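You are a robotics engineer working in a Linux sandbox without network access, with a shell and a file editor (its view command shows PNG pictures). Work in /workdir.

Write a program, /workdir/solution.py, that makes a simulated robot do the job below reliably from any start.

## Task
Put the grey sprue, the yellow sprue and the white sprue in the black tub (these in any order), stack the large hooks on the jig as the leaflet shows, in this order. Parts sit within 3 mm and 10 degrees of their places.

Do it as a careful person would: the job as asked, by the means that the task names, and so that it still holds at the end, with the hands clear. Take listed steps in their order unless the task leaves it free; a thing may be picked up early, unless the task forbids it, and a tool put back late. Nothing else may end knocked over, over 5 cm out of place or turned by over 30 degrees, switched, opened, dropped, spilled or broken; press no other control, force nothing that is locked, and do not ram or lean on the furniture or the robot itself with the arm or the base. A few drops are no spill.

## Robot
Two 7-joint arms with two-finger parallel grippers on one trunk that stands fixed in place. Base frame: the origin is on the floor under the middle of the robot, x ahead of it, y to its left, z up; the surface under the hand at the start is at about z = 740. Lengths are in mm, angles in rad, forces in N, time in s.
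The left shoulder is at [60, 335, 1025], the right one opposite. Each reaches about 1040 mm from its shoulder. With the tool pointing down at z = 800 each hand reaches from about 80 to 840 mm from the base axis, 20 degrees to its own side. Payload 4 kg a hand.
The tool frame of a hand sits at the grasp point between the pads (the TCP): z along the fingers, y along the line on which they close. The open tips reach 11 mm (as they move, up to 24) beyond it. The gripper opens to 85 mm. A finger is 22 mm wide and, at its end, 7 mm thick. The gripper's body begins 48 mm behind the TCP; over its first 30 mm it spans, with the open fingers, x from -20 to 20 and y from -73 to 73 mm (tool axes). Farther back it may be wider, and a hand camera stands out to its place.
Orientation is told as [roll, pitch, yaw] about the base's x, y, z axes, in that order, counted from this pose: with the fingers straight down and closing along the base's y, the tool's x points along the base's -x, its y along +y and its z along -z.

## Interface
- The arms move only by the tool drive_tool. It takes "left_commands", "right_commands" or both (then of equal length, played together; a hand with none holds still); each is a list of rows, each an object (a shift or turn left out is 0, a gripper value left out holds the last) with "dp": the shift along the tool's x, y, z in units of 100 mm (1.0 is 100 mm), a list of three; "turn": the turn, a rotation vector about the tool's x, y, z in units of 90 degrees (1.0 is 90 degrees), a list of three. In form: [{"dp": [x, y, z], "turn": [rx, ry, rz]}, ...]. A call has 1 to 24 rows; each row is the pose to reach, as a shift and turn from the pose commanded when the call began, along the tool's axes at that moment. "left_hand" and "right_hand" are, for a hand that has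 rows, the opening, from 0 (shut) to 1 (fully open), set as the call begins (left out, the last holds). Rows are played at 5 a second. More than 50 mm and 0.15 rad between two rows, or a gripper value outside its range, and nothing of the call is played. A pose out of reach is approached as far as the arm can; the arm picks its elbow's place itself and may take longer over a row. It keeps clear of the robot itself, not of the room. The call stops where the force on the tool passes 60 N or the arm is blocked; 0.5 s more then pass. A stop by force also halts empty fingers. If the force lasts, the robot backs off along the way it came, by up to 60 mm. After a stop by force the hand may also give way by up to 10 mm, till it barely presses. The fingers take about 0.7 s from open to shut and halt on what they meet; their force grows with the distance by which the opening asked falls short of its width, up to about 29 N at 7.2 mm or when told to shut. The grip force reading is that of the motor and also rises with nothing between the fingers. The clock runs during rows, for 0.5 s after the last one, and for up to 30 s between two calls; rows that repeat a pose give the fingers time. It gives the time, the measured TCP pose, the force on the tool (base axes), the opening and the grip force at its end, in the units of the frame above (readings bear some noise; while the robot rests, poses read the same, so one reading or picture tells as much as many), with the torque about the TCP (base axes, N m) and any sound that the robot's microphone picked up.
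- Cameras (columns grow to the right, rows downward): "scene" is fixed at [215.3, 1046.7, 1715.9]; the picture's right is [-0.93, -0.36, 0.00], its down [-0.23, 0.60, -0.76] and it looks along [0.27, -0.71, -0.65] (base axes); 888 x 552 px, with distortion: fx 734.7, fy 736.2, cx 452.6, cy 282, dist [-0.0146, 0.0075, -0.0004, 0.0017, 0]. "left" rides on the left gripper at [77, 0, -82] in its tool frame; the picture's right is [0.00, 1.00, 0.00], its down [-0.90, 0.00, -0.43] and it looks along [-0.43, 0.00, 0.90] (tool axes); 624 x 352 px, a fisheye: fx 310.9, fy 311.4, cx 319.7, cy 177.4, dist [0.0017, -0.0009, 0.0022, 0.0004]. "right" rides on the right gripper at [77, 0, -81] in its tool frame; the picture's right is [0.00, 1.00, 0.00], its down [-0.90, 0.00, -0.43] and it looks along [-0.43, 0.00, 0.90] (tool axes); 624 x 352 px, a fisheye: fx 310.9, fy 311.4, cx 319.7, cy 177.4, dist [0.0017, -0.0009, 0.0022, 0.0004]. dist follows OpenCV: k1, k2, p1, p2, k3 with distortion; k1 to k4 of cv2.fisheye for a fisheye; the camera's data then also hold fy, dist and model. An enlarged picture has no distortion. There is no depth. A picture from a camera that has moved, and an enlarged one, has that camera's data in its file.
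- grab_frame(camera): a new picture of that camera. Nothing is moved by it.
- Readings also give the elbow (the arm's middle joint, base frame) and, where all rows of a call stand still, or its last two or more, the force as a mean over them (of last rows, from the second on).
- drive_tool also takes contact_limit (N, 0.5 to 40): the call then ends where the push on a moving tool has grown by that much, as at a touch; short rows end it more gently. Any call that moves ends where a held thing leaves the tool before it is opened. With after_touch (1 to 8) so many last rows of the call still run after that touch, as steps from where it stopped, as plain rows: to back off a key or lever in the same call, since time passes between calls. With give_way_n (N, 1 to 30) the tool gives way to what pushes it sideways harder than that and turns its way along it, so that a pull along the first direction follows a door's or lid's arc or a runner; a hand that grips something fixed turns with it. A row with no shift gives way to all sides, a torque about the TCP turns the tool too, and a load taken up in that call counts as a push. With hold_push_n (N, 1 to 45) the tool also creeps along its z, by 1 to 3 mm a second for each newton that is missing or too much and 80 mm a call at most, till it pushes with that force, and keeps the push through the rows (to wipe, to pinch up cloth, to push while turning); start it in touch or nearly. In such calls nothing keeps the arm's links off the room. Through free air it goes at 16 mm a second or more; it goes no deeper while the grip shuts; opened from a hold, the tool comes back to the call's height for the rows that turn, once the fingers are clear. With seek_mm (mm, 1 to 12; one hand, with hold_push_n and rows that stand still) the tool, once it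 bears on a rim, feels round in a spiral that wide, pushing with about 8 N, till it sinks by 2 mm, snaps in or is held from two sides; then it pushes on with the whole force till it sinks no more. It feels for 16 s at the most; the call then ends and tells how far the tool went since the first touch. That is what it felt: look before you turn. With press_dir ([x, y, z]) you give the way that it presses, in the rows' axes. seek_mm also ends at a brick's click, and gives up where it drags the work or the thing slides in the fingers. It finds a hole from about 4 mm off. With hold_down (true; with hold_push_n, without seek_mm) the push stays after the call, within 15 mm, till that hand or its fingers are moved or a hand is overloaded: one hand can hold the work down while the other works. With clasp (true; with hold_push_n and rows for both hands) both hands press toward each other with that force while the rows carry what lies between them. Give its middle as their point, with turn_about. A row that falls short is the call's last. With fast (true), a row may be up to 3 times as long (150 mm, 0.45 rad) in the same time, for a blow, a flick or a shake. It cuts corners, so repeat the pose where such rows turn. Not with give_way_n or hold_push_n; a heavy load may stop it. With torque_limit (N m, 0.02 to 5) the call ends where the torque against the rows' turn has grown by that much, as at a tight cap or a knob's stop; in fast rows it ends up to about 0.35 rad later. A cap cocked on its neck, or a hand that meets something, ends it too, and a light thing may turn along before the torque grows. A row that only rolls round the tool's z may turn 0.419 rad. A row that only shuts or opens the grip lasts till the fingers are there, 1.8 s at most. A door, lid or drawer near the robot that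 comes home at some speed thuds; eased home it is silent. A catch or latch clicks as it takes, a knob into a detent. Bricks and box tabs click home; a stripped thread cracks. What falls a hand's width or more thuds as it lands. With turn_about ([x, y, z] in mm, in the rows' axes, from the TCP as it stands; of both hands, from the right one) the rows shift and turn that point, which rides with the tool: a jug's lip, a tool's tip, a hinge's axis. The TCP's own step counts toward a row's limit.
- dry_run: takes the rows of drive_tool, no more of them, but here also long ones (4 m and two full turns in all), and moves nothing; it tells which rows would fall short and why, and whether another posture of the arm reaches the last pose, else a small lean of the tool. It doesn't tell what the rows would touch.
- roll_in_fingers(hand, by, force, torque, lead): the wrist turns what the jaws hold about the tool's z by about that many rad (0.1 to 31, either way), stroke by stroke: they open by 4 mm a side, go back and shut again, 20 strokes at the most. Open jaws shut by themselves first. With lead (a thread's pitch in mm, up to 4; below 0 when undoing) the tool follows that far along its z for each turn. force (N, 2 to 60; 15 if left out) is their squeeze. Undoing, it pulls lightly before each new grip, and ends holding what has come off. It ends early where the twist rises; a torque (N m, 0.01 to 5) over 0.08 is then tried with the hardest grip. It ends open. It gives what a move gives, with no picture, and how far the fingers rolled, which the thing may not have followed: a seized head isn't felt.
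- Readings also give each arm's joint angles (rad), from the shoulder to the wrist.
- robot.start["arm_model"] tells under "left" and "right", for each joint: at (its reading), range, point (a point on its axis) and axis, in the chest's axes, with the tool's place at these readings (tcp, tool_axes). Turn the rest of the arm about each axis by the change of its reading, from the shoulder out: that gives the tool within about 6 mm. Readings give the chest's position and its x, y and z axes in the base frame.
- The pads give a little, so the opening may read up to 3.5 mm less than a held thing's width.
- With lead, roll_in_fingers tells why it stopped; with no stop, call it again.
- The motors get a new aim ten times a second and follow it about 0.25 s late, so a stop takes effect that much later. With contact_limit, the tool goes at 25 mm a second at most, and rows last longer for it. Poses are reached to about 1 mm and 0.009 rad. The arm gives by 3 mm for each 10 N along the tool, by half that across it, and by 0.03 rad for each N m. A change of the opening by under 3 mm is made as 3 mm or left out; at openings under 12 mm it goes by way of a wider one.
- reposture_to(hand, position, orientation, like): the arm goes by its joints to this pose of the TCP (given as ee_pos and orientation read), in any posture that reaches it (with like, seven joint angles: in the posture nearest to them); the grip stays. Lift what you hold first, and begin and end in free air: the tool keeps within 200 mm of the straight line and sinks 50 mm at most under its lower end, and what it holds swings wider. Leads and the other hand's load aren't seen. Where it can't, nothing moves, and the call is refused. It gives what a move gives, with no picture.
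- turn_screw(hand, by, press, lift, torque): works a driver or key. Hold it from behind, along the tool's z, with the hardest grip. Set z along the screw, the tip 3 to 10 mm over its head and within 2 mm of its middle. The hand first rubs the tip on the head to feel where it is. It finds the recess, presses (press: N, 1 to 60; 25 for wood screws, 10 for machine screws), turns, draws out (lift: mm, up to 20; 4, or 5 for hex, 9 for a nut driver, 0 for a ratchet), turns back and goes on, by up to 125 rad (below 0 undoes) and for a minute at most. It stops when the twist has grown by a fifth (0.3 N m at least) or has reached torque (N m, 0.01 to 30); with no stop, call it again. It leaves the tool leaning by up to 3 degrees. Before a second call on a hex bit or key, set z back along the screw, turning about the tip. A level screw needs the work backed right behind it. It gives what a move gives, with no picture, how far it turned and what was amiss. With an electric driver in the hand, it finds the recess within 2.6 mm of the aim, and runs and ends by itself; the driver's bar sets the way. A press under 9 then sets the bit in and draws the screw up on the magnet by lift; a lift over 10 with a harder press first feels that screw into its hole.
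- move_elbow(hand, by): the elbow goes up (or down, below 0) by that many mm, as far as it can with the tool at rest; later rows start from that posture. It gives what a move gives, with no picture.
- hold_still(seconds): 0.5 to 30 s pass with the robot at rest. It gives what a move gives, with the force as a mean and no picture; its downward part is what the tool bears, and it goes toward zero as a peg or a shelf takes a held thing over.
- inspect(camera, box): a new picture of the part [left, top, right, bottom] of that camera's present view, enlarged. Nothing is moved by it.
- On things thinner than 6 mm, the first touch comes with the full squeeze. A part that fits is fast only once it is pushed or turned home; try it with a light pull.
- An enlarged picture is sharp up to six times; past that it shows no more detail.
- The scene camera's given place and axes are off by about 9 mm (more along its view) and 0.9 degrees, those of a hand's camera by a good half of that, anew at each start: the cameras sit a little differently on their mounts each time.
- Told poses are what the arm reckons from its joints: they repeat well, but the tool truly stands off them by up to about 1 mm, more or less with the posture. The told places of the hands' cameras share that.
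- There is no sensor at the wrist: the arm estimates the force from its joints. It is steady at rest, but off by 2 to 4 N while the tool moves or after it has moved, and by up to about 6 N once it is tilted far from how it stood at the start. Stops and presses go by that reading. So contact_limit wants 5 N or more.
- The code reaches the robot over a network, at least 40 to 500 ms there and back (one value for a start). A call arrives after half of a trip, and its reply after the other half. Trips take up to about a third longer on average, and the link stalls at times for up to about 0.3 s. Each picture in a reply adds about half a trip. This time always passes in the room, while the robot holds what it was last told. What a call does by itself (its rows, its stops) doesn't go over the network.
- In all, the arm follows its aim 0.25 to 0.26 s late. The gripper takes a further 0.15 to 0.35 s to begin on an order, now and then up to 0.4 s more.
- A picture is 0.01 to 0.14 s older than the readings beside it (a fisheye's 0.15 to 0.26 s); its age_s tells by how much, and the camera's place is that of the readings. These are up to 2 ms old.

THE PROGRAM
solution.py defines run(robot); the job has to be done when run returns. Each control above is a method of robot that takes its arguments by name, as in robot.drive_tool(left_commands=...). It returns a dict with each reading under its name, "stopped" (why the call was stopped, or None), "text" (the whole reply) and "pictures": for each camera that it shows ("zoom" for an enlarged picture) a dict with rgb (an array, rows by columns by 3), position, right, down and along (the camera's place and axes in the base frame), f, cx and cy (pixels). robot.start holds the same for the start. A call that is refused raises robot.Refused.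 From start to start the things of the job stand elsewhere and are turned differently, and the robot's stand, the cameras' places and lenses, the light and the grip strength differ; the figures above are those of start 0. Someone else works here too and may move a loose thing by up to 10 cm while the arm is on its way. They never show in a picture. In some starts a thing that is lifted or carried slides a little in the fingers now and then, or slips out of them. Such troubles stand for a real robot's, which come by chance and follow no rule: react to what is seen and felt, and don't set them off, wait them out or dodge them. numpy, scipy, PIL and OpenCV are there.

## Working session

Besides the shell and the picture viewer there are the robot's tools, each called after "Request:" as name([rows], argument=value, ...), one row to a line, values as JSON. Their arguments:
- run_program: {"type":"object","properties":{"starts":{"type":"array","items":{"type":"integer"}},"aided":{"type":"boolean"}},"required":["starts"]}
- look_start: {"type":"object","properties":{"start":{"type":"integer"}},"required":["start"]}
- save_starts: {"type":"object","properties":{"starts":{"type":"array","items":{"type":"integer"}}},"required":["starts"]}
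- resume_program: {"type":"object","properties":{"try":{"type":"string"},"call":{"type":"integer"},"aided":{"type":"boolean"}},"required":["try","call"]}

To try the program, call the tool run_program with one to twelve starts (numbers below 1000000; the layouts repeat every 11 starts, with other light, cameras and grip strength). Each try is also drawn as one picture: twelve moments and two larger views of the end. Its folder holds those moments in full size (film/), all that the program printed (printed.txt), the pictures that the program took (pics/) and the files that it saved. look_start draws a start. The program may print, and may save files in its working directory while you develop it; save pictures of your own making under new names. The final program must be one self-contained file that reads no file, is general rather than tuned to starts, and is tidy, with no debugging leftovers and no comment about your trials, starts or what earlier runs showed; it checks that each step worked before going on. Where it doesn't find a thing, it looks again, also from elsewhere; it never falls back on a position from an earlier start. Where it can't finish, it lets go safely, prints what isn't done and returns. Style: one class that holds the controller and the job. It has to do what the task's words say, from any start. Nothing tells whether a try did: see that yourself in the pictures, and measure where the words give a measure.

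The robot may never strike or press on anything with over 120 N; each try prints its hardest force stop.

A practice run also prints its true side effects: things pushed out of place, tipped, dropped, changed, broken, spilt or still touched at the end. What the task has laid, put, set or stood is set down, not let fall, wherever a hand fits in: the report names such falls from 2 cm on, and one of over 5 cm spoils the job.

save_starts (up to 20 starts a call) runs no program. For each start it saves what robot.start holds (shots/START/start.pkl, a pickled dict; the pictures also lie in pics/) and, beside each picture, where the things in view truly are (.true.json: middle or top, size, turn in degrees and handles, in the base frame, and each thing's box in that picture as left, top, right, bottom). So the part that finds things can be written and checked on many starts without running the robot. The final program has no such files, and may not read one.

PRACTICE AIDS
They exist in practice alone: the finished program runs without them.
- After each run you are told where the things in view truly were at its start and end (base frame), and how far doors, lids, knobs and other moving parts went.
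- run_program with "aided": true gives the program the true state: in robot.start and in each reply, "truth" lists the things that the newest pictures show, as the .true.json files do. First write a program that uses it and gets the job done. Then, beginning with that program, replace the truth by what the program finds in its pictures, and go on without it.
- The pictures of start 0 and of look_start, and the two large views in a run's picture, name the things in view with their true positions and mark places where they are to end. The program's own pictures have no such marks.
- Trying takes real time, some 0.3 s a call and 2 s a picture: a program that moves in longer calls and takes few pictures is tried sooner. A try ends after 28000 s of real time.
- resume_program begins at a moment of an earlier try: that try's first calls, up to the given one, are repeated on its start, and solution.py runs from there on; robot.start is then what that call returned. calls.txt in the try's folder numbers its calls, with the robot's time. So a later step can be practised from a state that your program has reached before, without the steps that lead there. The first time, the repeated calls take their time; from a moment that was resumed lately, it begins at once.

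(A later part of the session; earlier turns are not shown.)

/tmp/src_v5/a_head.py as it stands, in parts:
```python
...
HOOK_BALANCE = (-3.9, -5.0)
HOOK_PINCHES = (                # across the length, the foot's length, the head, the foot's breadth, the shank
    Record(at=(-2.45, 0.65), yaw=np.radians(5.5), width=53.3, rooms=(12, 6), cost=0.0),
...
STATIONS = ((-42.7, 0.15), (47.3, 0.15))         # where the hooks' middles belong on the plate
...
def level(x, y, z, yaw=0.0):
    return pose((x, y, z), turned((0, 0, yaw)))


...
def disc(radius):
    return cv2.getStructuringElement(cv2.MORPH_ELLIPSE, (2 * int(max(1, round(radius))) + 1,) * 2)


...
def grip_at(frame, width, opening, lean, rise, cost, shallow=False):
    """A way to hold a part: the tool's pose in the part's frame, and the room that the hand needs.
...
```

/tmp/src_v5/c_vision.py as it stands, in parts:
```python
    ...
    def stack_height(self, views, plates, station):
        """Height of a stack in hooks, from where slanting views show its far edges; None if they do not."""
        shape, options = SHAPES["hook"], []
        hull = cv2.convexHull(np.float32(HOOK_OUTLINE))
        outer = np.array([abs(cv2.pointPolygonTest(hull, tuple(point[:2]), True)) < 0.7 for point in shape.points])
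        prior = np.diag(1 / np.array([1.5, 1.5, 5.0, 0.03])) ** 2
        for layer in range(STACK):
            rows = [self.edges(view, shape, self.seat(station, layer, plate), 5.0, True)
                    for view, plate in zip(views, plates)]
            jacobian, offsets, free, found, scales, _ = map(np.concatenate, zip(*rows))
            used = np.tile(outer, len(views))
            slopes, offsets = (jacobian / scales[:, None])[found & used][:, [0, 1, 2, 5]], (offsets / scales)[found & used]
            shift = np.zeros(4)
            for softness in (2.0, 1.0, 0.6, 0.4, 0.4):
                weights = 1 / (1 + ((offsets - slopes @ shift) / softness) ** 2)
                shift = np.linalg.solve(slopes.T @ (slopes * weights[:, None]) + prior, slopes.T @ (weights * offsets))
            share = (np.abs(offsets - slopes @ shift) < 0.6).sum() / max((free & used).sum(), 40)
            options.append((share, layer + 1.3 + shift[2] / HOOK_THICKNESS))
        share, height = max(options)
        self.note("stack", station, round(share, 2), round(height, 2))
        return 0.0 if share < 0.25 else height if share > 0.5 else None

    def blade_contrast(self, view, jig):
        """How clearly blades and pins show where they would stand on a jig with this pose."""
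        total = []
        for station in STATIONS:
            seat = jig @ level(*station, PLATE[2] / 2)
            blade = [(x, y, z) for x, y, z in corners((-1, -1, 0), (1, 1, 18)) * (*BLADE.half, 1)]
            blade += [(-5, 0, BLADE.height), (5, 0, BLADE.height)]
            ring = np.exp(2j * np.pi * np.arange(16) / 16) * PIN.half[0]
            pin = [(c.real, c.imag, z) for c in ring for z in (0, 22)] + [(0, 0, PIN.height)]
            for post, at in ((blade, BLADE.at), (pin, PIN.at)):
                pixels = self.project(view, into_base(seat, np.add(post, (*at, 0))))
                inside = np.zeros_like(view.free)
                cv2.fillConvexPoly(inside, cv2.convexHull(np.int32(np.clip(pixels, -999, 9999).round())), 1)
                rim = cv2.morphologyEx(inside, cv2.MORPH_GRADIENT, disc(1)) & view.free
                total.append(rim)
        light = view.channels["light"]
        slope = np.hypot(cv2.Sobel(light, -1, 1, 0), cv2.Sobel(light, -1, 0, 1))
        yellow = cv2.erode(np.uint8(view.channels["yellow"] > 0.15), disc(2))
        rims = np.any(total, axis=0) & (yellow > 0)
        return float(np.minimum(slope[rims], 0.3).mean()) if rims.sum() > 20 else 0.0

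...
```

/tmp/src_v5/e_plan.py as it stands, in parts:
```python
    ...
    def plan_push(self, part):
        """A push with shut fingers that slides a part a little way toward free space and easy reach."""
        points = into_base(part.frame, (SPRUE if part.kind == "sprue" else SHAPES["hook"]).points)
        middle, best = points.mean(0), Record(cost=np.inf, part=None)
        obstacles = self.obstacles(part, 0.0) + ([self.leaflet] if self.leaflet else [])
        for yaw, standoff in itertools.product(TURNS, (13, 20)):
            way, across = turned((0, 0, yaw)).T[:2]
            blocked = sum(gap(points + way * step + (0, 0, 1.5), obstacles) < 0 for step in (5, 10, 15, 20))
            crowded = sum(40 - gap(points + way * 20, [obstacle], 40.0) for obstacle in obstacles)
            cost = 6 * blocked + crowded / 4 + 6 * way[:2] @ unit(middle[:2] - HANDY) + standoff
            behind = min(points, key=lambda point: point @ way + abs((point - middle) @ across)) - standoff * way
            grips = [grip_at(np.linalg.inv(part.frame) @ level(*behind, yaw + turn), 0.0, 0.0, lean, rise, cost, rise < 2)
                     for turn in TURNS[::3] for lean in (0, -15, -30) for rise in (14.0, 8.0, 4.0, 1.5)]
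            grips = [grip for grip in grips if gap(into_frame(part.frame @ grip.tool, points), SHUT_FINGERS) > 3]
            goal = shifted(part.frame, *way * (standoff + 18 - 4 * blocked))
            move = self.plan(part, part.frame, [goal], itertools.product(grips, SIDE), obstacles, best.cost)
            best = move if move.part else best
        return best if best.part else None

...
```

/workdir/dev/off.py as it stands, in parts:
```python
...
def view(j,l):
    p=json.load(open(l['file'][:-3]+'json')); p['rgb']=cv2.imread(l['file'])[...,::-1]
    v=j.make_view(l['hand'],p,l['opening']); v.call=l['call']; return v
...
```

```bash
cd /workdir && cp -r src /tmp/src_v6 && python3 - <<'EOF'
import re
def sub(path, old, new):
    s = open(path).read()
    assert s.count(old) == 1, (path, old, s.count(old))
    open(path, "w").write(s.replace(old, new))
sub("src/c_vision.py", "            slopes, offsets = (jacobian / scales[:, None])[found & used][:, [0, 1, 2, 5]], (offsets / scales)[found & used]\n",
    "            slopes = (jacobian / scales[:, None])[found & used][:, [0, 1, 2, 5]]\n            offsets = (offsets / scales)[found & used]\n")
sub("src/e_plan.py", """            grips = [grip_at(np.linalg.inv(part.frame) @ level(*behind, yaw + turn), 0.0, 0.0, lean, rise, cost, rise < 2)
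""", """            to_part = np.linalg.inv(part.frame)
            grips = [grip_at(to_part @ level(*behind, yaw + turn), 0.0, 0.0, lean, rise, cost, rise < 2)
""")
sub("src/c_vision.py", "        total = []\n        for station in STATIONS:\n            seat", "        outlines = []\n        for station in STATIONS:\n            seat")
sub("src/c_vision.py", """                rim = cv2.morphologyEx(inside, cv2.MORPH_GRADIENT, disc(1)) & view.free
                total.append(rim)
""", """                outlines.append(cv2.morphologyEx(inside, cv2.MORPH_GRADIENT, disc(1)) & view.free)
""")
sub("src/c_vision.py", "rims = np.any(total, axis=0)", "rims = np.any(outlines, axis=0)")
sub("src/a_head.py", "HOOK_PINCHES = (                # across the length, the foot's length, the head, the foot's breadth, the shank",
    "HOOK_PINCHES = (       # across the whole length, the foot, the head, the head's end, the foot's breadth, the shank")
EOF
python3 dev/final.py /workdir/solution.py; sed -n 1,420p solution.py
```

```text
1676 lines
"""Put three sprues in the tub, then stack ten hooks on the counting jig, five to a station.

Everything is found with the two hand cameras, by fitting the parts' outlines to enlarged
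pictures. Lengths are in mm, angles in rad; a pose is a 4 x 4 matrix in the base frame.
"""
import contextlib
import functools
import itertools
from types import SimpleNamespace as Record

import cv2
import numpy as np
from scipy import ndimage, optimize
from scipy.spatial import ConvexHull
from scipy.spatial.transform import Rotation

# The robot.
SIDE = {"left": 1, "right": -1}
FINGERS_DOWN = np.diag([-1.0, 1.0, -1.0])
FULL_OPENING = 85.0
PAD_WIDTH = 22.0
TOUCH = 7.0                 # N, the push that ends a careful move
REACH_RESERVE = 8.0         # a planned pose leaves the arm this far from stretched
WRIST_BEND = np.radians(110.0)
TWIST_RESERVE = np.radians(30.0)
PARKING = (380.0, 580.0)
EASY_JOINTS = [-0.65, 0.3, 0.0, 1.65, 0.0, 1.2, 2.2]        # when parked with the elbow up
TURNS = np.radians(np.arange(0, 360, 30))
RELAY_COST = 3.0
HANDY = (480.0, 0.0)         # a place that both arms reach with ease

# Maps on which thin wires are looked for.
WIRE_SCALE = 1.5            # pixels per mm
WIRE_WAYS = 8               # directions
WIRE_DOUBT = 0.3            # a point that looks less like a wire than this speaks against a pose

# The table and the heights over it at which the hands work.
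TABLE = 740.0
WORK_AREA = np.array([[280.0, -620.0], [1020.0, 760.0]])
PATCHES = [(x, y, TABLE) for x in (390.0, 580.0, 770.0) for y in (-400.0, -200.0, 0.0, 200.0, 400.0)]
SAFE = TABLE + 54.0         # fingertips and loads cross the table above this
OVERVIEW = TABLE + 280.0

# The parts, each in a frame at the middle of its body.
HOOK_OUTLINE = np.array([
    (17.0, -23.7), (18.4, -22.3), (19.35, -19.5), (19.45, -15.95), (19.05, -14.0), (17.5, -12.05),
    (15.2, -11.1), (-10.65, -4.9), (-11.95, -4.1), (-12.5, -3.3), (-12.75, -1.8), (-12.55, 17.3),
    (-12.0, 18.6), (-11.15, 19.15), (-5.6, 21.45), (-4.6, 21.65), (-3.15, 21.4), (1.9, 19.15),
    (2.7, 18.6), (3.45, 17.3), (4.3, 12.9), (3.85, 11.75), (1.3, 10.05), (0.8, 8.7), (2.05, 6.25),
    (2.9, 5.7), (3.85, 5.6), (4.8, 5.9), (8.3, 7.9), (9.4, 8.95), (10.0, 10.3), (10.05, 11.8),
    (8.65, 20.2), (8.1, 21.6), (7.15, 22.75), (5.85, 23.55), (-2.0, 26.8), (-3.95, 27.25),
    (-5.45, 27.15), (-6.9, 26.75), (-14.85, 23.7), (-16.2, 23.0), (-17.4, 21.45), (-17.75, 19.5),
    (-19.5, -22.55), (-19.15, -24.5), (-18.75, -25.4), (-17.25, -26.8), (-15.3, -27.25),
    (-14.3, -27.25), (14.6, -24.45)])
HOOK_SLOT = np.array([
    (-11.75, -18.5), (-11.1, -19.3), (-10.6, -19.4), (11.0, -19.4), (12.2, -18.9), (12.7, -17.5),
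    (12.2, -16.1), (11.0, -15.6), (-10.6, -15.6), (-11.1, -15.7), (-11.75, -16.5)])
HOOK_THICKNESS = 3.0
HOOK_MARKS = np.array([(-17.0, -25.0, 0.0), (17.0, -20.0, 0.0), (-4.0, 25.0, 0.0)])
HOOK_BALANCE = (-3.9, -5.0)
HOOK_PINCHES = (       # across the whole length, the foot, the head, the head's end, the foot's breadth, the shank
    Record(at=(-2.45, 0.65), yaw=np.radians(5.5), width=53.3, rooms=(12, 6), cost=0.0),
    Record(at=(0.15, -15.0), yaw=np.radians(-92.35), width=38.7, rooms=(12, 6), cost=0.5),
    Record(at=(-4.0, 11.6), yaw=np.radians(-92.35), width=28.1, rooms=(10, 6), cost=1.5),
    Record(at=(-4.0, 24.0), yaw=np.radians(-92.35), width=27.8, rooms=(10, 6), cost=3.0),
    Record(at=(6.0, -16.5), yaw=np.radians(5.5), width=18.5, rooms=(7,), cost=3.0),
    Record(at=(-15.4, 7.5), yaw=np.radians(-91.4), width=5.7, rooms=(8,), cost=3.0))
PLATE = (180.0, 85.0, 14.0)
STATIONS = ((-42.7, 0.15), (47.3, 0.15))         # where the hooks' middles belong on the plate
BLADE = Record(at=(0.5, -17.5), half=(10.2, 0.8), height=25.0)     # placed in a hook's frame
PIN = Record(at=(-4.7, 14.2), half=(5.4, 5.4), height=30.0)
WIGGLES = ((0, 0), (0, 0.8), (0, -0.8), (1.3, 0), (-1.3, 0))       # along and across the blade
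STACK = 5
BOARD = (250.0, 170.0, 3.0)
RAIL = Record(offset=42.5, half=(120.0, 9.0), top=TABLE + 12.0)
TUB = (150.0, 110.0, 39.0)
TUB_FLOOR = TABLE + 4.0
TUB_SPOTS = ((-42.0, 0.0), (42.0, 0.0), (0.0, -20.0), (0.0, 20.0), (0.0, 0.0))
SPRUES = 3
RUNNER = np.array([(-19.8, -12.4, -3.5), (-20.5, -1.0, -3.5), (-16.3, 5.3, -3.5), (0.0, 7.0, -3.5),
                   (12.5, 4.7, -3.5), (20.2, -5.1, -3.5), (18.3, -13.0, -3.5)])
STALK = np.array([(0.0, 5.0, -1.0), (0.0, 5.0, 17.0)])
STALK_PINCH = Record(at=[(0.0, 5.0, height) for height in (7.0, 11.0, 15.0)], width=5.0, rooms=(15, 8))
RUNNER_PINCH = Record(at=[(0.0, -4.0, -3.5)], width=43.0, rooms=(13, 7))
SPRUE_ROLLS = np.radians([0, -94, -116, 131])       # upright, on its back, propped up, on its three ends
LEAFLET_SECTION = ((-4.0, 0.0), (152.0, 270.0), (220.0, 270.0), (220.0, 0.0))    # behind its foot, up


def pose(position=(0, 0, 0), rotation=np.eye(3)):
    result = np.eye(4)
    result[:3, :3], result[:3, 3] = rotation, position
    return result


def turned(vector):
    return Rotation.from_rotvec(vector).as_matrix()


def turn_of(rotation):
    return Rotation.from_matrix(rotation[:3, :3]).as_rotvec()


def level(x, y, z, yaw=0.0):
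    return pose((x, y, z), turned((0, 0, yaw)))


def yaw_of(frame):
    return np.arctan2(frame[1, 0], frame[0, 0])


def tilt_of(frame):
    return np.arccos(min(1.0, abs(frame[2, 2])))


def shifted(frame, x=0.0, y=0.0, z=0.0):
    return pose((x, y, z)) @ frame


def into_base(frame, points):
    return np.asarray(points) @ frame[:3, :3].T + frame[:3, 3]


def into_frame(frame, points):
    return (np.asarray(points) - frame[:3, 3]) @ frame[:3, :3]


def unit(vectors):
    return vectors / np.maximum(np.linalg.norm(vectors, axis=-1, keepdims=True), 1e-9)


def apart(a, b):
    """Distance between two poses, seen from above."""
    return np.linalg.norm(a[:2, 3] - b[:2, 3])


def difference(a, b):
    """Distance and angle between two poses."""
    return np.linalg.norm(b[:3, 3] - a[:3, 3]), np.linalg.norm(turn_of(np.linalg.inv(a) @ b))


def alike(a, b):
    """Whether two poses are about the same, but for their heights."""
    return apart(a, b) < 6 and difference(a, b)[1] < 0.2


def between(a, b, share):
    turn = turned(share * turn_of(np.linalg.inv(a) @ b))
    return pose(a[:3, 3] + share * (b[:3, 3] - a[:3, 3]), a[:3, :3] @ turn)


def in_steps(path):
    """The poses of a path after its first, filled in so that each makes one row of a call."""
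    steps = []
    for a, b in zip(path, path[1:]):
        count = int(max(np.divide(difference(a, b), (47.0, 0.14)))) + 1
        steps += [between(a, b, (k + 1) / count) for k in range(count)]
    return steps


def corners(low, high):
    return np.array(list(itertools.product(*zip(low, high))), float)


def block(frame, x, y, half_x, half_y, top, bottom=TABLE - 20):
    """Corners of an upright box whose middle, seen from above, is at (x, y) in a part's frame."""
    floor = level(*frame[:2, 3], 0, yaw_of(frame)) @ level(x, y, 0)
    return into_base(floor, corners((-half_x, -half_y, bottom), (half_x, half_y, top)))


def solid(points):
    """A convex obstacle, from its corners."""
    return Record(corners=points, low=points.min(0), high=points.max(0), planes=ConvexHull(points).equations)


def gap(points, solids, enough=10.0):
    """About how far the points keep from the obstacles; below zero if one is inside."""
    least = enough
    for obstacle in solids:
        near = points[((points > obstacle.low - enough) & (points < obstacle.high + enough)).all(1)]
        if len(near):
            least = min(least, (near @ obstacle.planes[:, :3].T + obstacle.planes[:, 3]).max(1).min())
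    return least


def disc(radius):
    return cv2.getStructuringElement(cv2.MORPH_ELLIPSE, (2 * int(max(1, round(radius))) + 1,) * 2)


def rectangle(length, width, cut):
    """Outline of a rectangle with cut corners."""
    x, y = length / 2, width / 2
    half = np.array([(x, cut - y), (x, y - cut), (x - cut, y), (cut - x, y)])
    return np.vstack([half, -half])


def prism(loops, height, bevel, spacing, cell, channel):
    """A flat part: its outline and holes (all anticlockwise), with points and normals along them."""
    points, normals = [], []
    for index, loop in enumerate(loops):
        for a, b in zip(loop, np.roll(loop, -1, axis=0)):
            count = int(round(np.linalg.norm(b - a) / spacing))
            points += [a + (b - a) * (k + 0.5) / count for k in range(count)]
            normals += [unit((b - a)[::-1] * (1, -1)) * (-1 if index else 1)] * count
    return Record(loops=loops, height=height, bevel=bevel, cell=cell, channel=channel,
                  radius=np.linalg.norm(loops[0], axis=1).max(),
                  points=np.pad(points, ((0, 0), (0, 1))), normals=np.pad(normals, ((0, 0), (0, 1))))


def wire(rods, spacing):
    """A part made of round rods, each given by its ends and radius: points along them, and which way they run."""
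    rows = []
    for a, b, radius in rods:
        count = int(round(np.linalg.norm(b - a) / spacing))
        rows += [(a + (b - a) * (k + 0.5) / count, unit(b - a), radius) for k in range(count)]
    points, along, radii = map(np.array, zip(*rows))
    gauges, gauge = np.unique(radii, return_inverse=True)
    return Record(points=points, along=along, radii=radii, gauges=gauges, gauge=gauge)


def sprue_standing(rotation):
    """The pose of a sprue that is turned so and stands on the plane z = 0."""
    return pose((0, 0, (SPRUE.radii - SPRUE.points @ rotation[2]).max()), rotation)


SPRUE = wire([(a, b, 1.4) for a, b in zip(RUNNER, RUNNER[1:])] + [(*STALK, 2.4)], 3.5)
SPRUE_RESTS = np.array([sprue_standing(turned((0, 0, yaw)) @ turned((roll, 0, 0)))
                        for roll in SPRUE_ROLLS for yaw in np.radians(np.arange(0, 360, 12))])
SHAPES = {
    "hook": prism([HOOK_OUTLINE, HOOK_SLOT], HOOK_THICKNESS, 0.3, 1.2, 1.5, "dark"),
    "jig": prism([rectangle(*PLATE[:2], 0.7)], PLATE[2], 1.0, 2.5, 4.0, "yellow"),
    "tub": prism([rectangle(*TUB[:2], 7.0)], TUB[2], 1.0, 4.0, 4.0, "not red"),
    "board": prism([rectangle(*BOARD[:2], 0.5)], BOARD[2], 0.5, 5.0, 5.0, "light"),
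}
HALF_TURNS = [turned((0, 0, yaw)) for yaw in np.radians(np.arange(0, 180, 5))]
HOOK_LEVEL = [turned((0, 0, yaw)) @ face for yaw in np.radians(np.arange(0, 360, 10))
              for face in (np.eye(3), FINGERS_DOWN)]
HOOK_ANYHOW = HOOK_LEVEL + [turned(tilt * np.array([np.cos(way), np.sin(way), 0])) @ turned((0, 0, yaw))
                            for tilt in np.radians([25, 50, 75, 105, 130, 155])
                            for way in np.radians(np.arange(0, 360, 45)) for yaw in np.radians(np.arange(0, 360, 15))]
HOOK_TOPPLING = [pose((0, 0, 31), turned((0, tilt, 0))) for tilt in np.radians([-74, 74])]


def tip_reach(opening):
    """How far the fingertips stand beyond the TCP: they swing forward as they close."""
    return 57.15 * np.sqrt(1 - (opening / 114.3 - 0.089) ** 2) - 32.45


def hand_boxes(opening):
    """The hand as boxes in the tool frame: first the fingers, then body, cameras and wrist."""
    y, z = opening / 2, tip_reach(opening)
    finger = [((-11, y, z - 38), (11, y + 7, z)), ((-9, y + 7, z - 44), (9, y + 14, z - 5)),
              ((-14, y, -48), (14, y + 31, z - 39))]
    finger += [((a[0], -b[1], a[2]), (b[0], -a[1], b[2])) for a, b in finger]
    return finger + [((-20, -73, -110), (20, 73, -48)), ((-58, -18, -118), (-30, 18, -68)),
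                     ((66, -16, -112), (106, 16, -70)), ((-46, -48, -240), (86, 48, -100))]


@functools.lru_cache(maxsize=None)
def hand_points(*openings):
    """Points all over the hand's surface at these openings, closest together on the fingers."""
    cloud = []
    for low, high in {box for opening in openings for box in hand_boxes(opening)}:
        spacing = 5 if high[2] > -40 else 9
        axes = [np.linspace(a, b, int(np.ceil((b - a) / spacing)) + 1) for a, b in zip(low, high)]
        grid = np.stack(np.meshgrid(*axes), -1).reshape(-1, 3)
        cloud.append(grid[(np.isclose(grid, low) | np.isclose(grid, high)).any(1)])
    return np.vstack(cloud)


HAND_CORNERS = np.vstack([corners(*box) for opening in (0.0, FULL_OPENING) for box in hand_boxes(opening)])
SHUT_FINGERS = [solid(corners(*box)) for box in hand_boxes(0.0)[:6]]


def leaning(yaw, lean):
    """Fingers down, leaning about the jaw line; a positive lean lowers the camera."""
    return turned((0, 0, yaw)) @ turned((0, -lean, 0)) @ FINGERS_DOWN


def heading(tool):
    return np.arctan2(-tool[0, 1], tool[1, 1])


def pinch(width, lean, rise):
    """Tool pose about a grip point, jaws along y, leaning about y; and how far within the pads it lies.

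    The point is `rise` above the pads' lowest corner.
    """
    sin, cos = np.sin(max(abs(lean), 1e-6)), np.cos(lean)
    inward = min(PAD_WIDTH / 2, 0.4 * rise / sin)
    back = (rise - inward * sin) / cos
    point = (np.sign(lean) * (PAD_WIDTH / 2 - inward), 0, tip_reach(width) - back)
    return pose(-leaning(0, lean) @ point, leaning(0, lean)), min(inward, back)


def grip_at(frame, width, opening, lean, rise, cost, shallow=False):
    """A way to hold a part: the tool's pose in the part's frame, and the room that the hand needs.

    The deeper the bite, the cheaper. A shallow grip is made with the fingertips on the part's support.
    """
    tool, bite = pinch(width, np.radians(lean), rise)
    return Record(tool=frame @ tool, width=width, opening=opening, lean=lean, shallow=shallow,
                  points=hand_points(width, opening), cost=cost + abs(lean) / 20 + (4 / bite) ** 2)


@functools.lru_cache(maxsize=None)
def hook_grips(overturned, flat):
    """Ways to hold a hook, the best first. One that lies flat can be pinched with the fingertips on its support."""
    face = pose(rotation=FINGERS_DOWN if overturned else np.eye(3))
    grips = [grip_at(level(*way.at, 0, way.yaw + flip) @ face, way.width, way.width + room, lean, rise,
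                     way.cost + (room < 10), shallow=rise < 2)
             for way in HOOK_PINCHES for flip in (0, np.pi) for room in way.rooms
             for lean in (-54, -42, *range(-30, 37, 6)) for rise in (8.0, 5.5, 3.5, 1.5 if flat else 2.3)]
    return sorted((grip for grip in grips if grip.cost < 40), key=lambda grip: grip.cost)


def sprue_grips(frame):
    """Ways to hold a sprue with this pose: across its runner, or by its stalk with the rest clear of the fingers."""
    def grips(way, yaws):
        return [grip_at(np.linalg.inv(frame) @ level(*point, yaw), way.width, way.width + room, lean, rise,
                        0.5 + 2 * (room < 10), shallow=rise < 4)
                for point in into_base(frame, way.at) for yaw in yaws for room in way.rooms
                for lean in (0, -9, -18, -27, -36)
                for rise in ((11.0, 8.0, 6.0, 4.0) if point[2] > foot + 4 else (point[2] - foot,))]

    def clean(grip):
        x, y, z = into_frame(grip.tool, SPRUE.points).T
        depth = np.minimum(PAD_WIDTH / 2 - np.abs(x), tip_reach(grip.width) - z)
        aside = np.abs(y[depth > -SPRUE.radii - 1.5])
        return not ((aside > 4.0) & (aside < grip.opening / 2 + 16)).any()

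    foot = (into_base(frame, SPRUE.points)[:, 2] - SPRUE.radii).min()
    options = grips(RUNNER_PINCH, yaw_of(frame) + np.radians([-90, 90]))
    options += filter(clean, grips(STALK_PINCH, np.radians(np.arange(0, 360, 15))))
    return sorted(options, key=lambda grip: grip.cost)


class Job:
    """Drives the arms, reads the pictures and does the job."""

    def __init__(self, robot):
        self.robot = robot
        self.readings = dict(robot.start)
        self.aim = {hand: self.tool(hand) for hand in SIDE}
        self.lens = {hand: robot.start["pictures"][hand] for hand in SIDE}
        self.camera_on_tool = {hand: np.linalg.inv(self.tool(hand)) @ self.told_camera(self.lens[hand])
                               for hand in SIDE}
        self.mount_error = {}
        self.arms = {hand: self.measure_arm(hand) for hand in SIDE}
        self.parked = set()
        self.ceiling = SAFE
        self.surveys = self.rounds = self.nudges = 0
        self.jig_known = False
        self.things = {kind: [] for kind in ("jig", "tub", "board", "hook", "sprue")}
        self.leaflet = None
        self.failures = []
        self.load = None
        self.binned = []
        self.stacked = [0] * len(STATIONS)

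    # ------------------------------------------------------------------ moving

    def tool(self, hand):
        rotation = Rotation.from_euler("xyz", self.readings[hand + "_orientation"]).as_matrix()
        return pose(self.readings[hand + "_ee_pos"], rotation @ FINGERS_DOWN)

    def opening(self, hand):
        return self.readings[hand + "_width"]

    def measure_arm(self, hand):
        model = self.robot.start["arm_model"][hand]
        shoulder, elbow, wrist = (np.array(model["point"][k]) for k in (1, 3, 5))
        chest = pose(self.readings["chest position"], np.transpose(self.readings["chest axes"]))
        return Record(shoulder=into_base(chest, shoulder), upper=np.linalg.norm(elbow - shoulder),
                      fore=np.linalg.norm(wrist - elbow), hand=np.linalg.norm(wrist - model["tcp"]))

    def bearing(self, hand, point):
        x, y, _ = point - self.arms[hand].shoulder
        return np.arctan2(y, x)

    def twist(self, hand, tool):
        """Turn of the last joint, from its stop, at which the camera faces the arm's own shoulder."""
        wrist = into_base(tool, (0, 0, -self.arms[hand].hand))
        return SIDE[hand] * (heading(tool) - self.bearing(hand, wrist)) % (2 * np.pi)

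    def stretch(self, hand, tool):
        """Cost of reaching a pose with the elbow up and no joint straight or turned over; infinite out of reach."""
        arm = self.arms[hand]
        span = into_base(tool, (0, 0, -arm.hand)) - arm.shoulder
        distance = np.linalg.norm(span)
        spare = arm.upper + arm.fore - REACH_RESERVE - distance
        if spare < 0 or distance < 260:
            return np.inf
        along = (distance ** 2 + arm.upper ** 2 - arm.fore ** 2) / (2 * distance)
        outward, upward = unit(np.r_[span[:2], 0]), np.array([0.0, 0.0, 1.0])
        slope = np.arcsin(span[2] / distance)
        upper_slope = slope + np.arccos(along / arm.upper)
        fore_slope = slope - np.arccos((distance - along) / arm.fore)
        bend = np.arccos((np.cos(fore_slope) * outward + np.sin(fore_slope) * upward) @ tool[:3, 2])
        droop = (np.sin(fore_slope) * outward - np.cos(fore_slope) * upward) @ tool[:3, 2]
        margins = spare / 25, (distance - 260) / 100, np.cos(upper_slope) / 0.2, bend / 0.35, 1 + droop / 0.15
        return sum(max(0, 1 - margin) for margin in margins) if bend < WRIST_BEND else np.inf

    def strain(self, hand, tool):
        """Cost of a pose for the whole arm; infinite where it cannot take it."""
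        to_stop = np.pi - abs(self.twist(hand, tool) - np.pi)
        if to_stop < TWIST_RESERVE:
            return np.inf
        failed = sum(who == hand and apart(tool, where) < 20 and difference(tool, where)[1] < 0.4
                     for who, where in self.failures)
        return self.stretch(hand, tool) + max(0, 1.0 - to_stop) + 2.0 * failed

    def drive(self, hand, path, opening=None, careful=False):
        """Take the tool through these poses. True if it got to the last of them."""
        self.parked.discard(hand)
        options = {"contact_limit": TOUCH} if careful else {}
        if opening is not None:
            options[hand + "_hand"] = min(opening / FULL_OPENING, 1.0)
        goal = path[-1]
        path = [*path, goal, goal]                  # the arm comes to rest before the next picture
        while path:
```

```bash
cd /workdir && python3 dev/final.py /workdir/solution.py; sed -n 420,800p solution.py
```

```text
1676 lines
        while path:
            start = self.aim[hand]
            if all(difference(start, step)[1] < 0.006 for step in path):     # any turn costs accuracy
                path = [pose(step[:3, 3], start[:3, :3]) for step in path]
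            steps = in_steps([start, *path])
            steps, path = steps[:24], steps[24:]
            rows = [{"dp": (row[:3, 3] / 100).tolist(), "turn": (turn_of(row) / (np.pi / 2)).tolist()}
                    for row in np.linalg.inv(start) @ steps]
            reply = self.robot.drive_tool(**{hand + "_commands": rows}, **options)
            self.readings.update(reply)
            tool = self.tool(hand)
            distance, angle = difference(steps[-1], tool)
            if reply["stopped"] or distance > 3 or angle > 0.02:
                self.aim[hand] = tool
            else:
                share = min(1.0, 0.4 + difference(start, tool)[0] / 150)
                self.aim[hand] = pose(between(steps[-1], tool, share)[:3, 3], between(steps[-1], tool, 0.3)[:3, :3])
            if reply["stopped"]:
                if self.load and self.load.hand == hand:     # fingers that have lost their load shut
                    self.grip(hand, 0)
                return False
        distance, angle = difference(goal, tool)
        return distance < 4 and angle < 0.04

    def grip(self, hand, opening):
        """Open or shut the fingers where they are, and tell the opening that results."""
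        rows = [{"dp": [0, 0, 0], "turn": [0, 0, 0]}] * 6
        self.readings.update(self.robot.drive_tool(
            **{hand + "_commands": rows, hand + "_hand": min(opening / FULL_OPENING, 1.0)}))
        return self.opening(hand)

    def above(self, tool):
        """The pose raised until the hand and its load clear everything that lies on the table."""
        lowest = into_base(tool, HAND_CORNERS)[:, 2].min()
        if self.load:
            lowest = min(lowest, self.body(self.load.part.kind, tool @ self.load.in_hand)[:, 2].min() + 4)
        return shifted(tool, z=max(0.0, self.ceiling - lowest))

    def clears_leaflet(self, tool):
        return self.leaflet is None or gap(into_base(tool, hand_points(FULL_OPENING)), [self.leaflet]) > 6

    def crossing(self, hand, start, goal):
        """Poses from one raised pose to another: in reach, off the leaflet, never past the twist's stop."""
        twist = np.pi - self.readings[hand + "_joint angles"][6]
        twist += (self.twist(hand, start) - twist + np.pi) % (2 * np.pi) - np.pi
        bearings = [self.bearing(hand, into_base(end, (0, 0, -self.arms[hand].hand))) for end in (start, goal)]
        swing = SIDE[hand] * (self.twist(hand, goal) - twist) + bearings[1] - bearings[0]
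        unswung = pose(goal[:3, 3], turned((0, 0, -swing)) @ goal[:3, :3])
        distance, angle = difference(start, unswung)
        count = int(max(distance / 42, np.hypot(angle, swing) / 0.13)) + 1
        path = []
        for share in np.arange(1, count) / count:
            step = between(start, unswung, share)
            step = self.above(pose(step[:3, 3], turned((0, 0, share * swing)) @ step[:3, :3]))
            inward = unit((self.arms[hand].shoulder - step[:3, 3])[:2])
            tries = (shifted(step, *(inward * pull)) for pull in range(0, 300, 6))
            path.append(next((t for t in tries if self.stretch(hand, t) < np.inf and self.clears_leaflet(t)), step))
        return path + [goal]

    def travel(self, hand, goal, opening=None):
        """Rise and cross to a pose over the goal, with the other arm out of the way."""
        for arm in SIDE:
            if arm != hand or self.contorted(hand) and not self.load:
                self.park(arm)
        start, goal = self.above(self.aim[hand]), self.above(goal)
        rise = [start] if difference(start, self.aim[hand])[0] > 1 else []
        arrived = self.drive(hand, rise + self.crossing(hand, start, goal), opening)
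        if not arrived and not self.readings["stopped"]:
            self.failures.append((hand, goal))
        return arrived

    def contorted(self, hand):
        """Whether the shoulder or the wrist has turned over, or one of the arm's rolling joints nears its stop."""
        joints = self.readings[hand + "_joint angles"]
        return min(joints[1], joints[5]) < -0.15 or np.abs(joints[0:5:2]).max() > 2.5

    def park(self, hand):
        """Take a hand to its side of the robot, where there is room to give its arm an easy posture again."""
        if hand in self.parked:
            return
        start, yaw = self.above(self.aim[hand]), SIDE[hand] * np.pi / 2
        goal = pose((PARKING[0], SIDE[hand] * PARKING[1], OVERVIEW), leaning(yaw, 0))
        self.drive(hand, [start] + self.crossing(hand, start, goal))
        if self.contorted(hand) and self.tool(hand)[2, 3] > SAFE + 130:
            with contextlib.suppress(self.robot.Refused):
                self.readings.update(self.robot.reposture_to(
                    hand=hand, position=goal[:3, 3].tolist(), orientation=[0.0, 0.0, yaw], like=EASY_JOINTS))
                self.aim[hand] = self.tool(hand)
        self.parked.add(hand)

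    def face(self, hand, target, distance, twists, leans):
        """Turn the hand's camera on a point, at the easiest of these twists and leans (degrees)."""
        camera = self.camera_on_tool[hand]
        inward = unit((self.arms[hand].shoulder - target)[:2])
        options = []
        for pull, twist, lean in itertools.product((0, 40, 80), np.radians(twists), np.radians(leans)):
            rotation = leaning(self.bearing(hand, target) + SIDE[hand] * twist, lean)
            tool = pose(target - rotation @ into_base(camera, (0, 0, distance)), rotation)
            tool = self.above(shifted(tool, *(inward * pull)))
            options.append((self.strain(hand, tool) + 0.02 * len(options) + pull / 60, tool))
        options.sort(key=lambda option: option[0])
        possible = (tool for cost, tool in options if cost < np.inf and self.clears_leaflet(tool))
        opening = None if self.load else FULL_OPENING
        return any(self.travel(hand, tool, opening) for tool in itertools.islice(possible, 2))

    # ------------------------------------------------------------------ pictures

    @staticmethod
    def told_camera(picture):
        u, _, v = np.linalg.svd(np.array([picture[k] for k in ("right", "down", "along")]).T)
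        return pose(picture["position"], u @ v)

    def camera(self, view):
        return view.told @ self.mount_error.get(view.hand, np.eye(4))

    def project(self, view, points, camera=None):
        local = into_frame(self.camera(view) if camera is None else camera, points)
        return view.centre + view.f * local[..., :2] / np.maximum(local[..., 2:], 1.0)

    def look(self, hand, points=None, margin=12):
        """An enlarged picture that holds the points, or else a wide one."""
        lens = self.lens[hand]
        centre, size = np.array([lens["cx"], lens["cy"]]), np.array(lens["rgb"].shape[1::-1])
        if points is None:
            low, high = centre - lens["f"] * np.array([0.76, 0.4]), centre + lens["f"] * np.array([0.76, 0.3])
        else:
            camera = self.tool(hand) @ self.camera_on_tool[hand] @ self.mount_error.get(hand, np.eye(4))
            local = into_frame(camera, points)
            angle = np.arctan2(np.linalg.norm(local[:, :2], axis=1), local[:, 2])
            pixels = centre + lens["f"] * np.minimum(angle, 0.8)[:, None] * unit(local[:, :2])
            low, high = pixels.min(0) - margin, pixels.max(0) + margin
        low = np.clip(low, 0, size - 60)
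        high = np.clip(high, low + 40, size)
        reply = self.robot.inspect(camera=hand, box=[int(v) for v in (*low, *high)])
        return self.make_view(hand, reply["pictures"]["zoom"], self.opening(hand))

    def make_view(self, hand, picture, opening):
        """A picture with its colour channels and a mask of what the hand leaves free."""
        rgb = cv2.GaussianBlur(picture["rgb"].astype(np.float32), (0, 0), 0.6)
        red, green, blue = cv2.split(rgb)
        channels = {"dark": -np.log(red + 60), "light": np.log(green + 60),
                    "yellow": 1.5 * (green - blue) / (red + 60),
                    "not red": 2.0 * (green - red) / (red + green + 20)}
        view = Record(hand=hand, rgb=rgb, channels=channels, told=self.told_camera(picture),
                      f=picture["f"], centre=np.array([picture["cx"], picture["cy"]]) - 0.5,
                      free=np.ones(rgb.shape[:2], np.uint8))
        tool = view.told @ np.linalg.inv(self.camera_on_tool[hand])
        slack = 1.0 if hand in self.mount_error else 5.0
        return self.without(view, [into_base(tool, corners(np.subtract(low, slack), np.add(high, slack)))
                                   for low, high in hand_boxes(opening)[:7]])

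    def without(self, view, bodies):
        """The view with these convex bodies, each given by its corners, masked out."""
        free = view.free.copy()
        for body in bodies:
            depth = into_frame(self.camera(view), body)[:, 2] - 15
            cuts = [body[a] + (body[b] - body[a]) * depth[a] / (depth[a] - depth[b])
                    for a in np.flatnonzero(depth > 0) for b in np.flatnonzero(depth <= 0)]
            if (depth > 0).any():
                pixels = np.clip(self.project(view, [*body[depth > 0], *cuts]), -30000, 30000)
                cv2.fillConvexPoly(free, cv2.convexHull(np.int32(pixels.round())), 0)
        return Record(**{**vars(view), "free": free})

    @staticmethod
    def body(kind, frame, slack=0.0):
        """Corners of a part, grown by some slack."""
        if kind == "sprue":
            spokes = np.vstack([np.eye(3), -np.eye(3)])[:, None] * (SPRUE.radii[:, None] + slack)
            return into_base(frame, (SPRUE.points + spokes).reshape(-1, 3))
        shape = SHAPES[kind]
        outline = shape.loops[0] + slack * np.sign(shape.loops[0])
        return into_base(frame, [(x, y, z * (shape.height / 2 + slack)) for x, y in outline for z in (-1, 1)])

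    def sample(self, view, image, points):
        """Values of an image of this view at points of the room; zero outside it."""
        pixels = np.clip(self.project(view, points), -9, 9999).astype(np.float32)
        flat = pixels.reshape(-1, pixels.shape[-2], 2)
        values = cv2.remap(image, flat[..., 0], flat[..., 1], cv2.INTER_LINEAR)
        return values.reshape(pixels.shape[:-1] + image.shape[2:])

    def plan_view(self, view, z, cell, area=WORK_AREA):
        """The picture as a map of the plane at height z: colours, mask and each cell's place."""
        x, y = np.meshgrid(*(np.arange(a, b, cell) for a, b in np.transpose(area)))
        grid = np.dstack([x, y, np.full_like(x, z)])
        local = into_frame(self.camera(view), grid)
        steep = np.linalg.norm(local, axis=-1) < 2.2 * (self.camera(view)[2, 3] - z)
        seen = (self.sample(view, view.free, grid) > 0) & steep
        crop = ndimage.find_objects(seen.astype(int))[0] if seen.any() else np.s_[:2, :2]
        blur = 0.35 * cell * view.f / np.linalg.norm(local[crop], axis=-1).mean()
        rgb = self.sample(view, cv2.GaussianBlur(view.rgb, (0, 0), max(blur, 0.3)), grid[crop])
        return rgb, seen[crop], grid[crop]

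    # ------------------------------------------------------------------ finding flat parts

    @staticmethod
    def table_colour(rgb, seen):
        reddish = seen & (rgb[..., 0] > 1.25 * rgb[..., 1]) & (rgb[..., 1] < 1.4 * rgb[..., 2])
        return np.median(rgb[reddish], axis=0) if reddish.sum() > 30 else np.array([130.0, 75.0, 72.0])

    def evidence(self, kind, rgb, seen, cell):
        """For each cell of a map, from -1 to 1: does it have the looks of this kind of part?"""
        red, green, blue = cv2.split(rgb)
        table = self.table_colour(rgb, seen)
        yellow = (np.minimum(red, green) - blue) / (green + blue + 10)
        if kind == "hook":
            around = cv2.morphologyEx(np.where(seen, red, red[seen].max()), cv2.MORPH_CLOSE, disc(14 / cell))
            score = (0.55 - red / (around + 1)) / 0.12
        elif kind == "jig":
            score = (yellow - 0.2) / 0.08
        elif kind == "tub":
            redness = (red - green) / (red + green + 10) / ((table[0] - table[1]) / (table[0] + table[1]))
            score = np.minimum((0.5 - redness) / 0.2, (1.05 - green / table[0]) / 0.2)
        else:
            pale = np.minimum((green / table[1] - 1.5) / 0.2, (0.2 - yellow) / 0.05)
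            pale = np.minimum(pale, (green / (red + 1) - 0.8) / 0.05)
            score = cv2.morphologyEx(pale, cv2.MORPH_CLOSE, disc(14 / cell))
        return (np.clip(score, -1, 1) * seen).astype(np.float32)

    def match(self, view, kind, z, turns, area, least):
        """Rough poses of a part, from sliding its outline over a map; the best first, with scores."""
        shape = SHAPES[kind]
        rgb, seen, grid = self.plan_view(view, z, shape.cell, area)
        if seen.sum() < 100:
            return []
        evidence = self.evidence(kind, rgb, seen, shape.cell)
        ray = grid[seen].mean(0) - self.camera(view)[:3, 3]
        half, guesses = int(1.2 * shape.radius / shape.cell) + 5, []
        for rotation in turns:
            outline = shape.loops[0] @ rotation[:, :2].T
            outline = (outline[:, :2] - outline[:, 2:] * ray[:2] / ray[2]) / shape.cell + half
            inside = cv2.fillPoly(np.zeros((2 * half + 1,) * 2, np.uint8), [np.int32(outline * 16)], 1, shift=4)
            if inside.sum() < 0.35 * cv2.contourArea(np.float32(shape.loops[0])) / shape.cell ** 2:
                continue
            band = cv2.dilate(inside, disc(4)) - cv2.dilate(inside, disc(1))
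            template = (inside / inside.sum() - band / band.sum()) / 2
            score = cv2.filter2D(evidence, -1, template, borderType=cv2.BORDER_CONSTANT)
            peaks = (score >= least) & (score == cv2.dilate(score, np.ones((half, half), np.uint8)))
            guesses += [(value, pose(place, rotation)) for value, place in zip(score[peaks], grid[peaks])]
        return sorted(guesses, key=lambda guess: -guess[0])

    def silhouette(self, view, shape, frame):
        """Points on a part's silhouette, their outward normals in the picture, and pixels per mm."""
        eye = into_frame(frame, self.camera(view)[:3, 3])
        along = np.cross((0, 0, 1), shape.normals)
        facing = ((eye - shape.points) * shape.normals).sum(1) > 0
        points = shape.points - shape.bevel * shape.normals
        points[:, 2] = np.where(facing, -1, 1) * np.sign(eye[2]) * (shape.height / 2 - shape.bevel)
        outward = unit(np.cross(along, eye - points)) * np.sign(eye[2])
        points = into_base(frame, points + shape.bevel * outward)
        pixels = self.project(view, points)
        tangents = self.project(view, points + along @ frame[:3, :3].T) - pixels
        steps = self.project(view, points + outward @ frame[:3, :3].T) - pixels
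        normals = unit(tangents[:, ::-1] * (1, -1))
        scales = (normals * steps).sum(1)
        return points, normals * np.sign(scales)[:, None], np.abs(scales), facing

    @staticmethod
    def edge_offsets(view, channel, pixels, normals, reach):
        """How far along each normal the part's edge lies, whether it can show there and whether it does."""
        steps = np.arange(-reach - 2, reach + 2.01, 0.5)
        lines = (pixels[:, None] + steps[None, :, None] * normals[:, None]).astype(np.float32)
        profiles = cv2.remap(view.channels[channel], lines[..., 0], lines[..., 1], cv2.INTER_LINEAR,
                             borderMode=cv2.BORDER_REPLICATE)
        free = cv2.remap(view.free, lines[..., 0], lines[..., 1], cv2.INTER_NEAREST).all(1)
        slopes = -2 * ndimage.gaussian_filter1d(profiles, 1.5, axis=1, order=1)
        peak = np.argmax((slopes * (1 - 0.3 * (steps / reach) ** 2))[:, 4:-4], axis=1) + 4
        before, at, after = (slopes[np.arange(len(peak)), peak + k] for k in (-1, 0, 1))
        nudge = np.clip(0.5 * (before - after) / np.minimum(before - 2 * at + after, -1e-9), -1, 1)
        found = free & (at > 0.035)
        if found.sum() > 10:                # no edge shows where the part lies against its like
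            inside, outside = np.median(profiles[found, 0]), np.median(profiles[found, -1])
            free &= found | (profiles.min(1) < inside - 0.25 * (inside - outside))
        return steps[peak] + 0.5 * nudge, free, found

    def edges(self, view, shape, frame, reach, top_only):
        """For each point of a part's outline: how its image moves with the pose, and the edge near it."""
        points, normals, scales, facing = self.silhouette(view, shape, frame)
        window = float(np.clip(reach * np.median(scales), 2.5, 60))
        pixels = self.project(view, points)
        offsets, free, found = self.edge_offsets(view, shape.channel, pixels, normals, window)
        slope = np.stack([((self.project(view, points + 0.1 * axis) - pixels) * normals).sum(1) / 0.1
                          for axis in np.eye(3)], axis=1)
        jacobian = np.column_stack([slope, np.cross(points - frame[:3, 3], slope), np.ones(len(slope))])
        used = ~(facing & top_only)
        return jacobian, offsets, free & used, found & used, scales, np.full(len(points), max(0.5, window / 5))

    def fit(self, views, kind, guess, reach=5.0, lift=1.0, lean=0.004, spread=20.0, top_only=False):
        """Draw a part's silhouette onto the edges in one or more pictures.

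        `reach` is how far the edges may lie from the guess; `lift`, `lean` and `spread` tell how
        unsure its height, tilt and place are. The result's `match` is the share of the visible
        outline that was found and `shown` the share of the whole.
        """
        frame, swell = guess.copy(), 0.0
        prior = np.diag(1 / np.array([spread, spread, lift, lean, lean, 1, 0.6 if kind == "hook" else 0.1])) ** 2
        for share in (1, 1, 0.7, 0.5, 0.35, 0.2, 0.15, 0.15):
            rows = [self.edges(view, SHAPES[kind], frame, share * reach, top_only) for view in views]
            jacobian, offsets, free, found, scales, noise = map(np.concatenate, zip(*rows))
            drift = np.r_[frame[:3, 3] - guess[:3, 3], turn_of(frame @ np.linalg.inv(guess)), swell]
            step = np.zeros(7)
            for softness in (3, 1.5, 1):
                misses = offsets - swell - jacobian @ step
                weights = found / (1 + (misses / (softness * noise)) ** 2) / (2 * noise) ** 2
                step = np.linalg.solve(jacobian.T @ (jacobian * weights[:, None]) + prior,
                                       jacobian.T @ (weights * (offsets - swell)) - prior @ drift)
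            frame = pose(frame[:3, 3] + step[:3], turned(step[3:6]) @ frame[:3, :3])
            swell += step[6]
        tolerance = (0.25 if kind == "hook" else 0.7) + 0.3 * (len(views) > 1)
        good = found & (np.abs(misses) < np.maximum(1.0, tolerance * scales))
        return Record(kind=kind, frame=frame, match=good.sum() / max(free.sum(), 1), shown=good.mean(),
                      sharpness=np.median(scales))

    def find(self, view, kind, area=WORK_AREA):
        """All parts of a kind that lie about level in a view."""
        hook = kind == "hook"
        z = RAIL.top if hook else TABLE + SHAPES[kind].height / 2
        view, found, tried = self.without(view, [self.leaflet.corners] if self.leaflet else []), [], []
        for _, guess in self.match(view, kind, z, HOOK_LEVEL if hook else HALF_TURNS, area, 0.45):
            near = SHAPES[kind].radius
            if any(apart(guess, p.frame) < near for p in found) or sum(apart(guess, t) < near for t in tried) > 1:
                continue
            tried.append(guess)
            if hook:
                part = self.fit([view], kind, guess, 4.0, lift=8.0, lean=0.08)
            else:
                part = self.fit([view], kind, guess, 10.0, lift=1.0 if view.hand in self.mount_error else 5.0)
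            if part.shown > (0.75 if hook else 0.55) and abs(part.frame[2, 3] - z) < 30:
                found.append(part)
        return found

    def shows_face(self, view, frame):
        """Whether a hook with this pose would be in view, and not edge-on."""
        slant = unit(into_frame(frame, self.camera(view)[:3, 3]))[2]
        return abs(slant) > 0.3 and self.sample(view, view.free, self.body("hook", frame)).mean() > 0.2

    def find_fallen_hook(self, views, area):
        """A hook that is not yet known and may lie anyhow: tilted, overturned or across another."""
        hiding = self.posts() + [self.body("tub", self.things["tub"][0].frame, 2)]
        views = [self.without(view, hiding + ([self.leaflet.corners] if self.leaflet else [])) for view in views]
        known = [self.body("hook", hook.frame, 2) for hook in self.things["hook"]] + self.stack_bodies()
        guesses = [(score, guess, view) for view in (self.without(view, known) for view in views)
                   for score, guess in self.match(view, "hook", RAIL.top + 8, HOOK_ANYHOW, area, 0.2)[:30]]
        options = []
        for _, guess, view in sorted(guesses, key=lambda entry: -entry[0])[:60]:
            frame = self.fit([view], "hook", guess, 4.0, lift=12.0, lean=0.3).frame
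            witnesses = [v for v in views if self.shows_face(v, frame)]
            if witnesses:
                frame = self.fit(witnesses, "hook", frame, 6.0, lift=12.0, lean=0.2).frame
                part = self.fit(witnesses, "hook", frame, 2.0, lift=3.0, lean=0.1)
                resting = TABLE - 3 < self.body("hook", part.frame)[:, 2].min() < SAFE - 15
                new = not self.seated(part) and not any(alike(part.frame, h.frame) for h in self.things["hook"])
                if resting and new and all(self.shows_face(v, part.frame) for v in witnesses):
                    options.append(part)
        best = max(options, key=lambda part: part.shown * part.match, default=None)
        return best if best and best.match > 0.68 and best.shown > 0.3 else None

    # ------------------------------------------------------------------ reading the jig

    def seat(self, station, layer, jig=None):
        """Where a hook belongs on the jig."""
        height = PLATE[2] / 2 + (layer + 0.5) * HOOK_THICKNESS
        return (self.things["jig"][0].frame if jig is None else jig) @ level(*STATIONS[station], height)

    def stack_bodies(self, slack=1.5):
        return [np.vstack([self.body("hook", self.seat(station, layer), slack) for layer in (0, count - 1)])
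                for station, count in enumerate(self.stacked) if count]

    def stack_height(self, views, plates, station):
        """Height of a stack in hooks, from where slanting views show its far edges; None if they do not."""
        shape, options = SHAPES["hook"], []
        hull = cv2.convexHull(np.float32(HOOK_OUTLINE))
        outer = np.array([abs(cv2.pointPolygonTest(hull, tuple(point[:2]), True)) < 0.7 for point in shape.points])
        prior = np.diag(1 / np.array([1.5, 1.5, 5.0, 0.03])) ** 2
        for layer in range(STACK):
            rows = [self.edges(view, shape, self.seat(station, layer, plate), 5.0, True)
                    for view, plate in zip(views, plates)]
            jacobian, offsets, free, found, scales, _ = map(np.concatenate, zip(*rows))
            used = np.tile(outer, len(views))
            slopes = (jacobian / scales[:, None])[found & used][:, [0, 1, 2, 5]]
            offsets = (offsets / scales)[found & used]
            shift = np.zeros(4)
```

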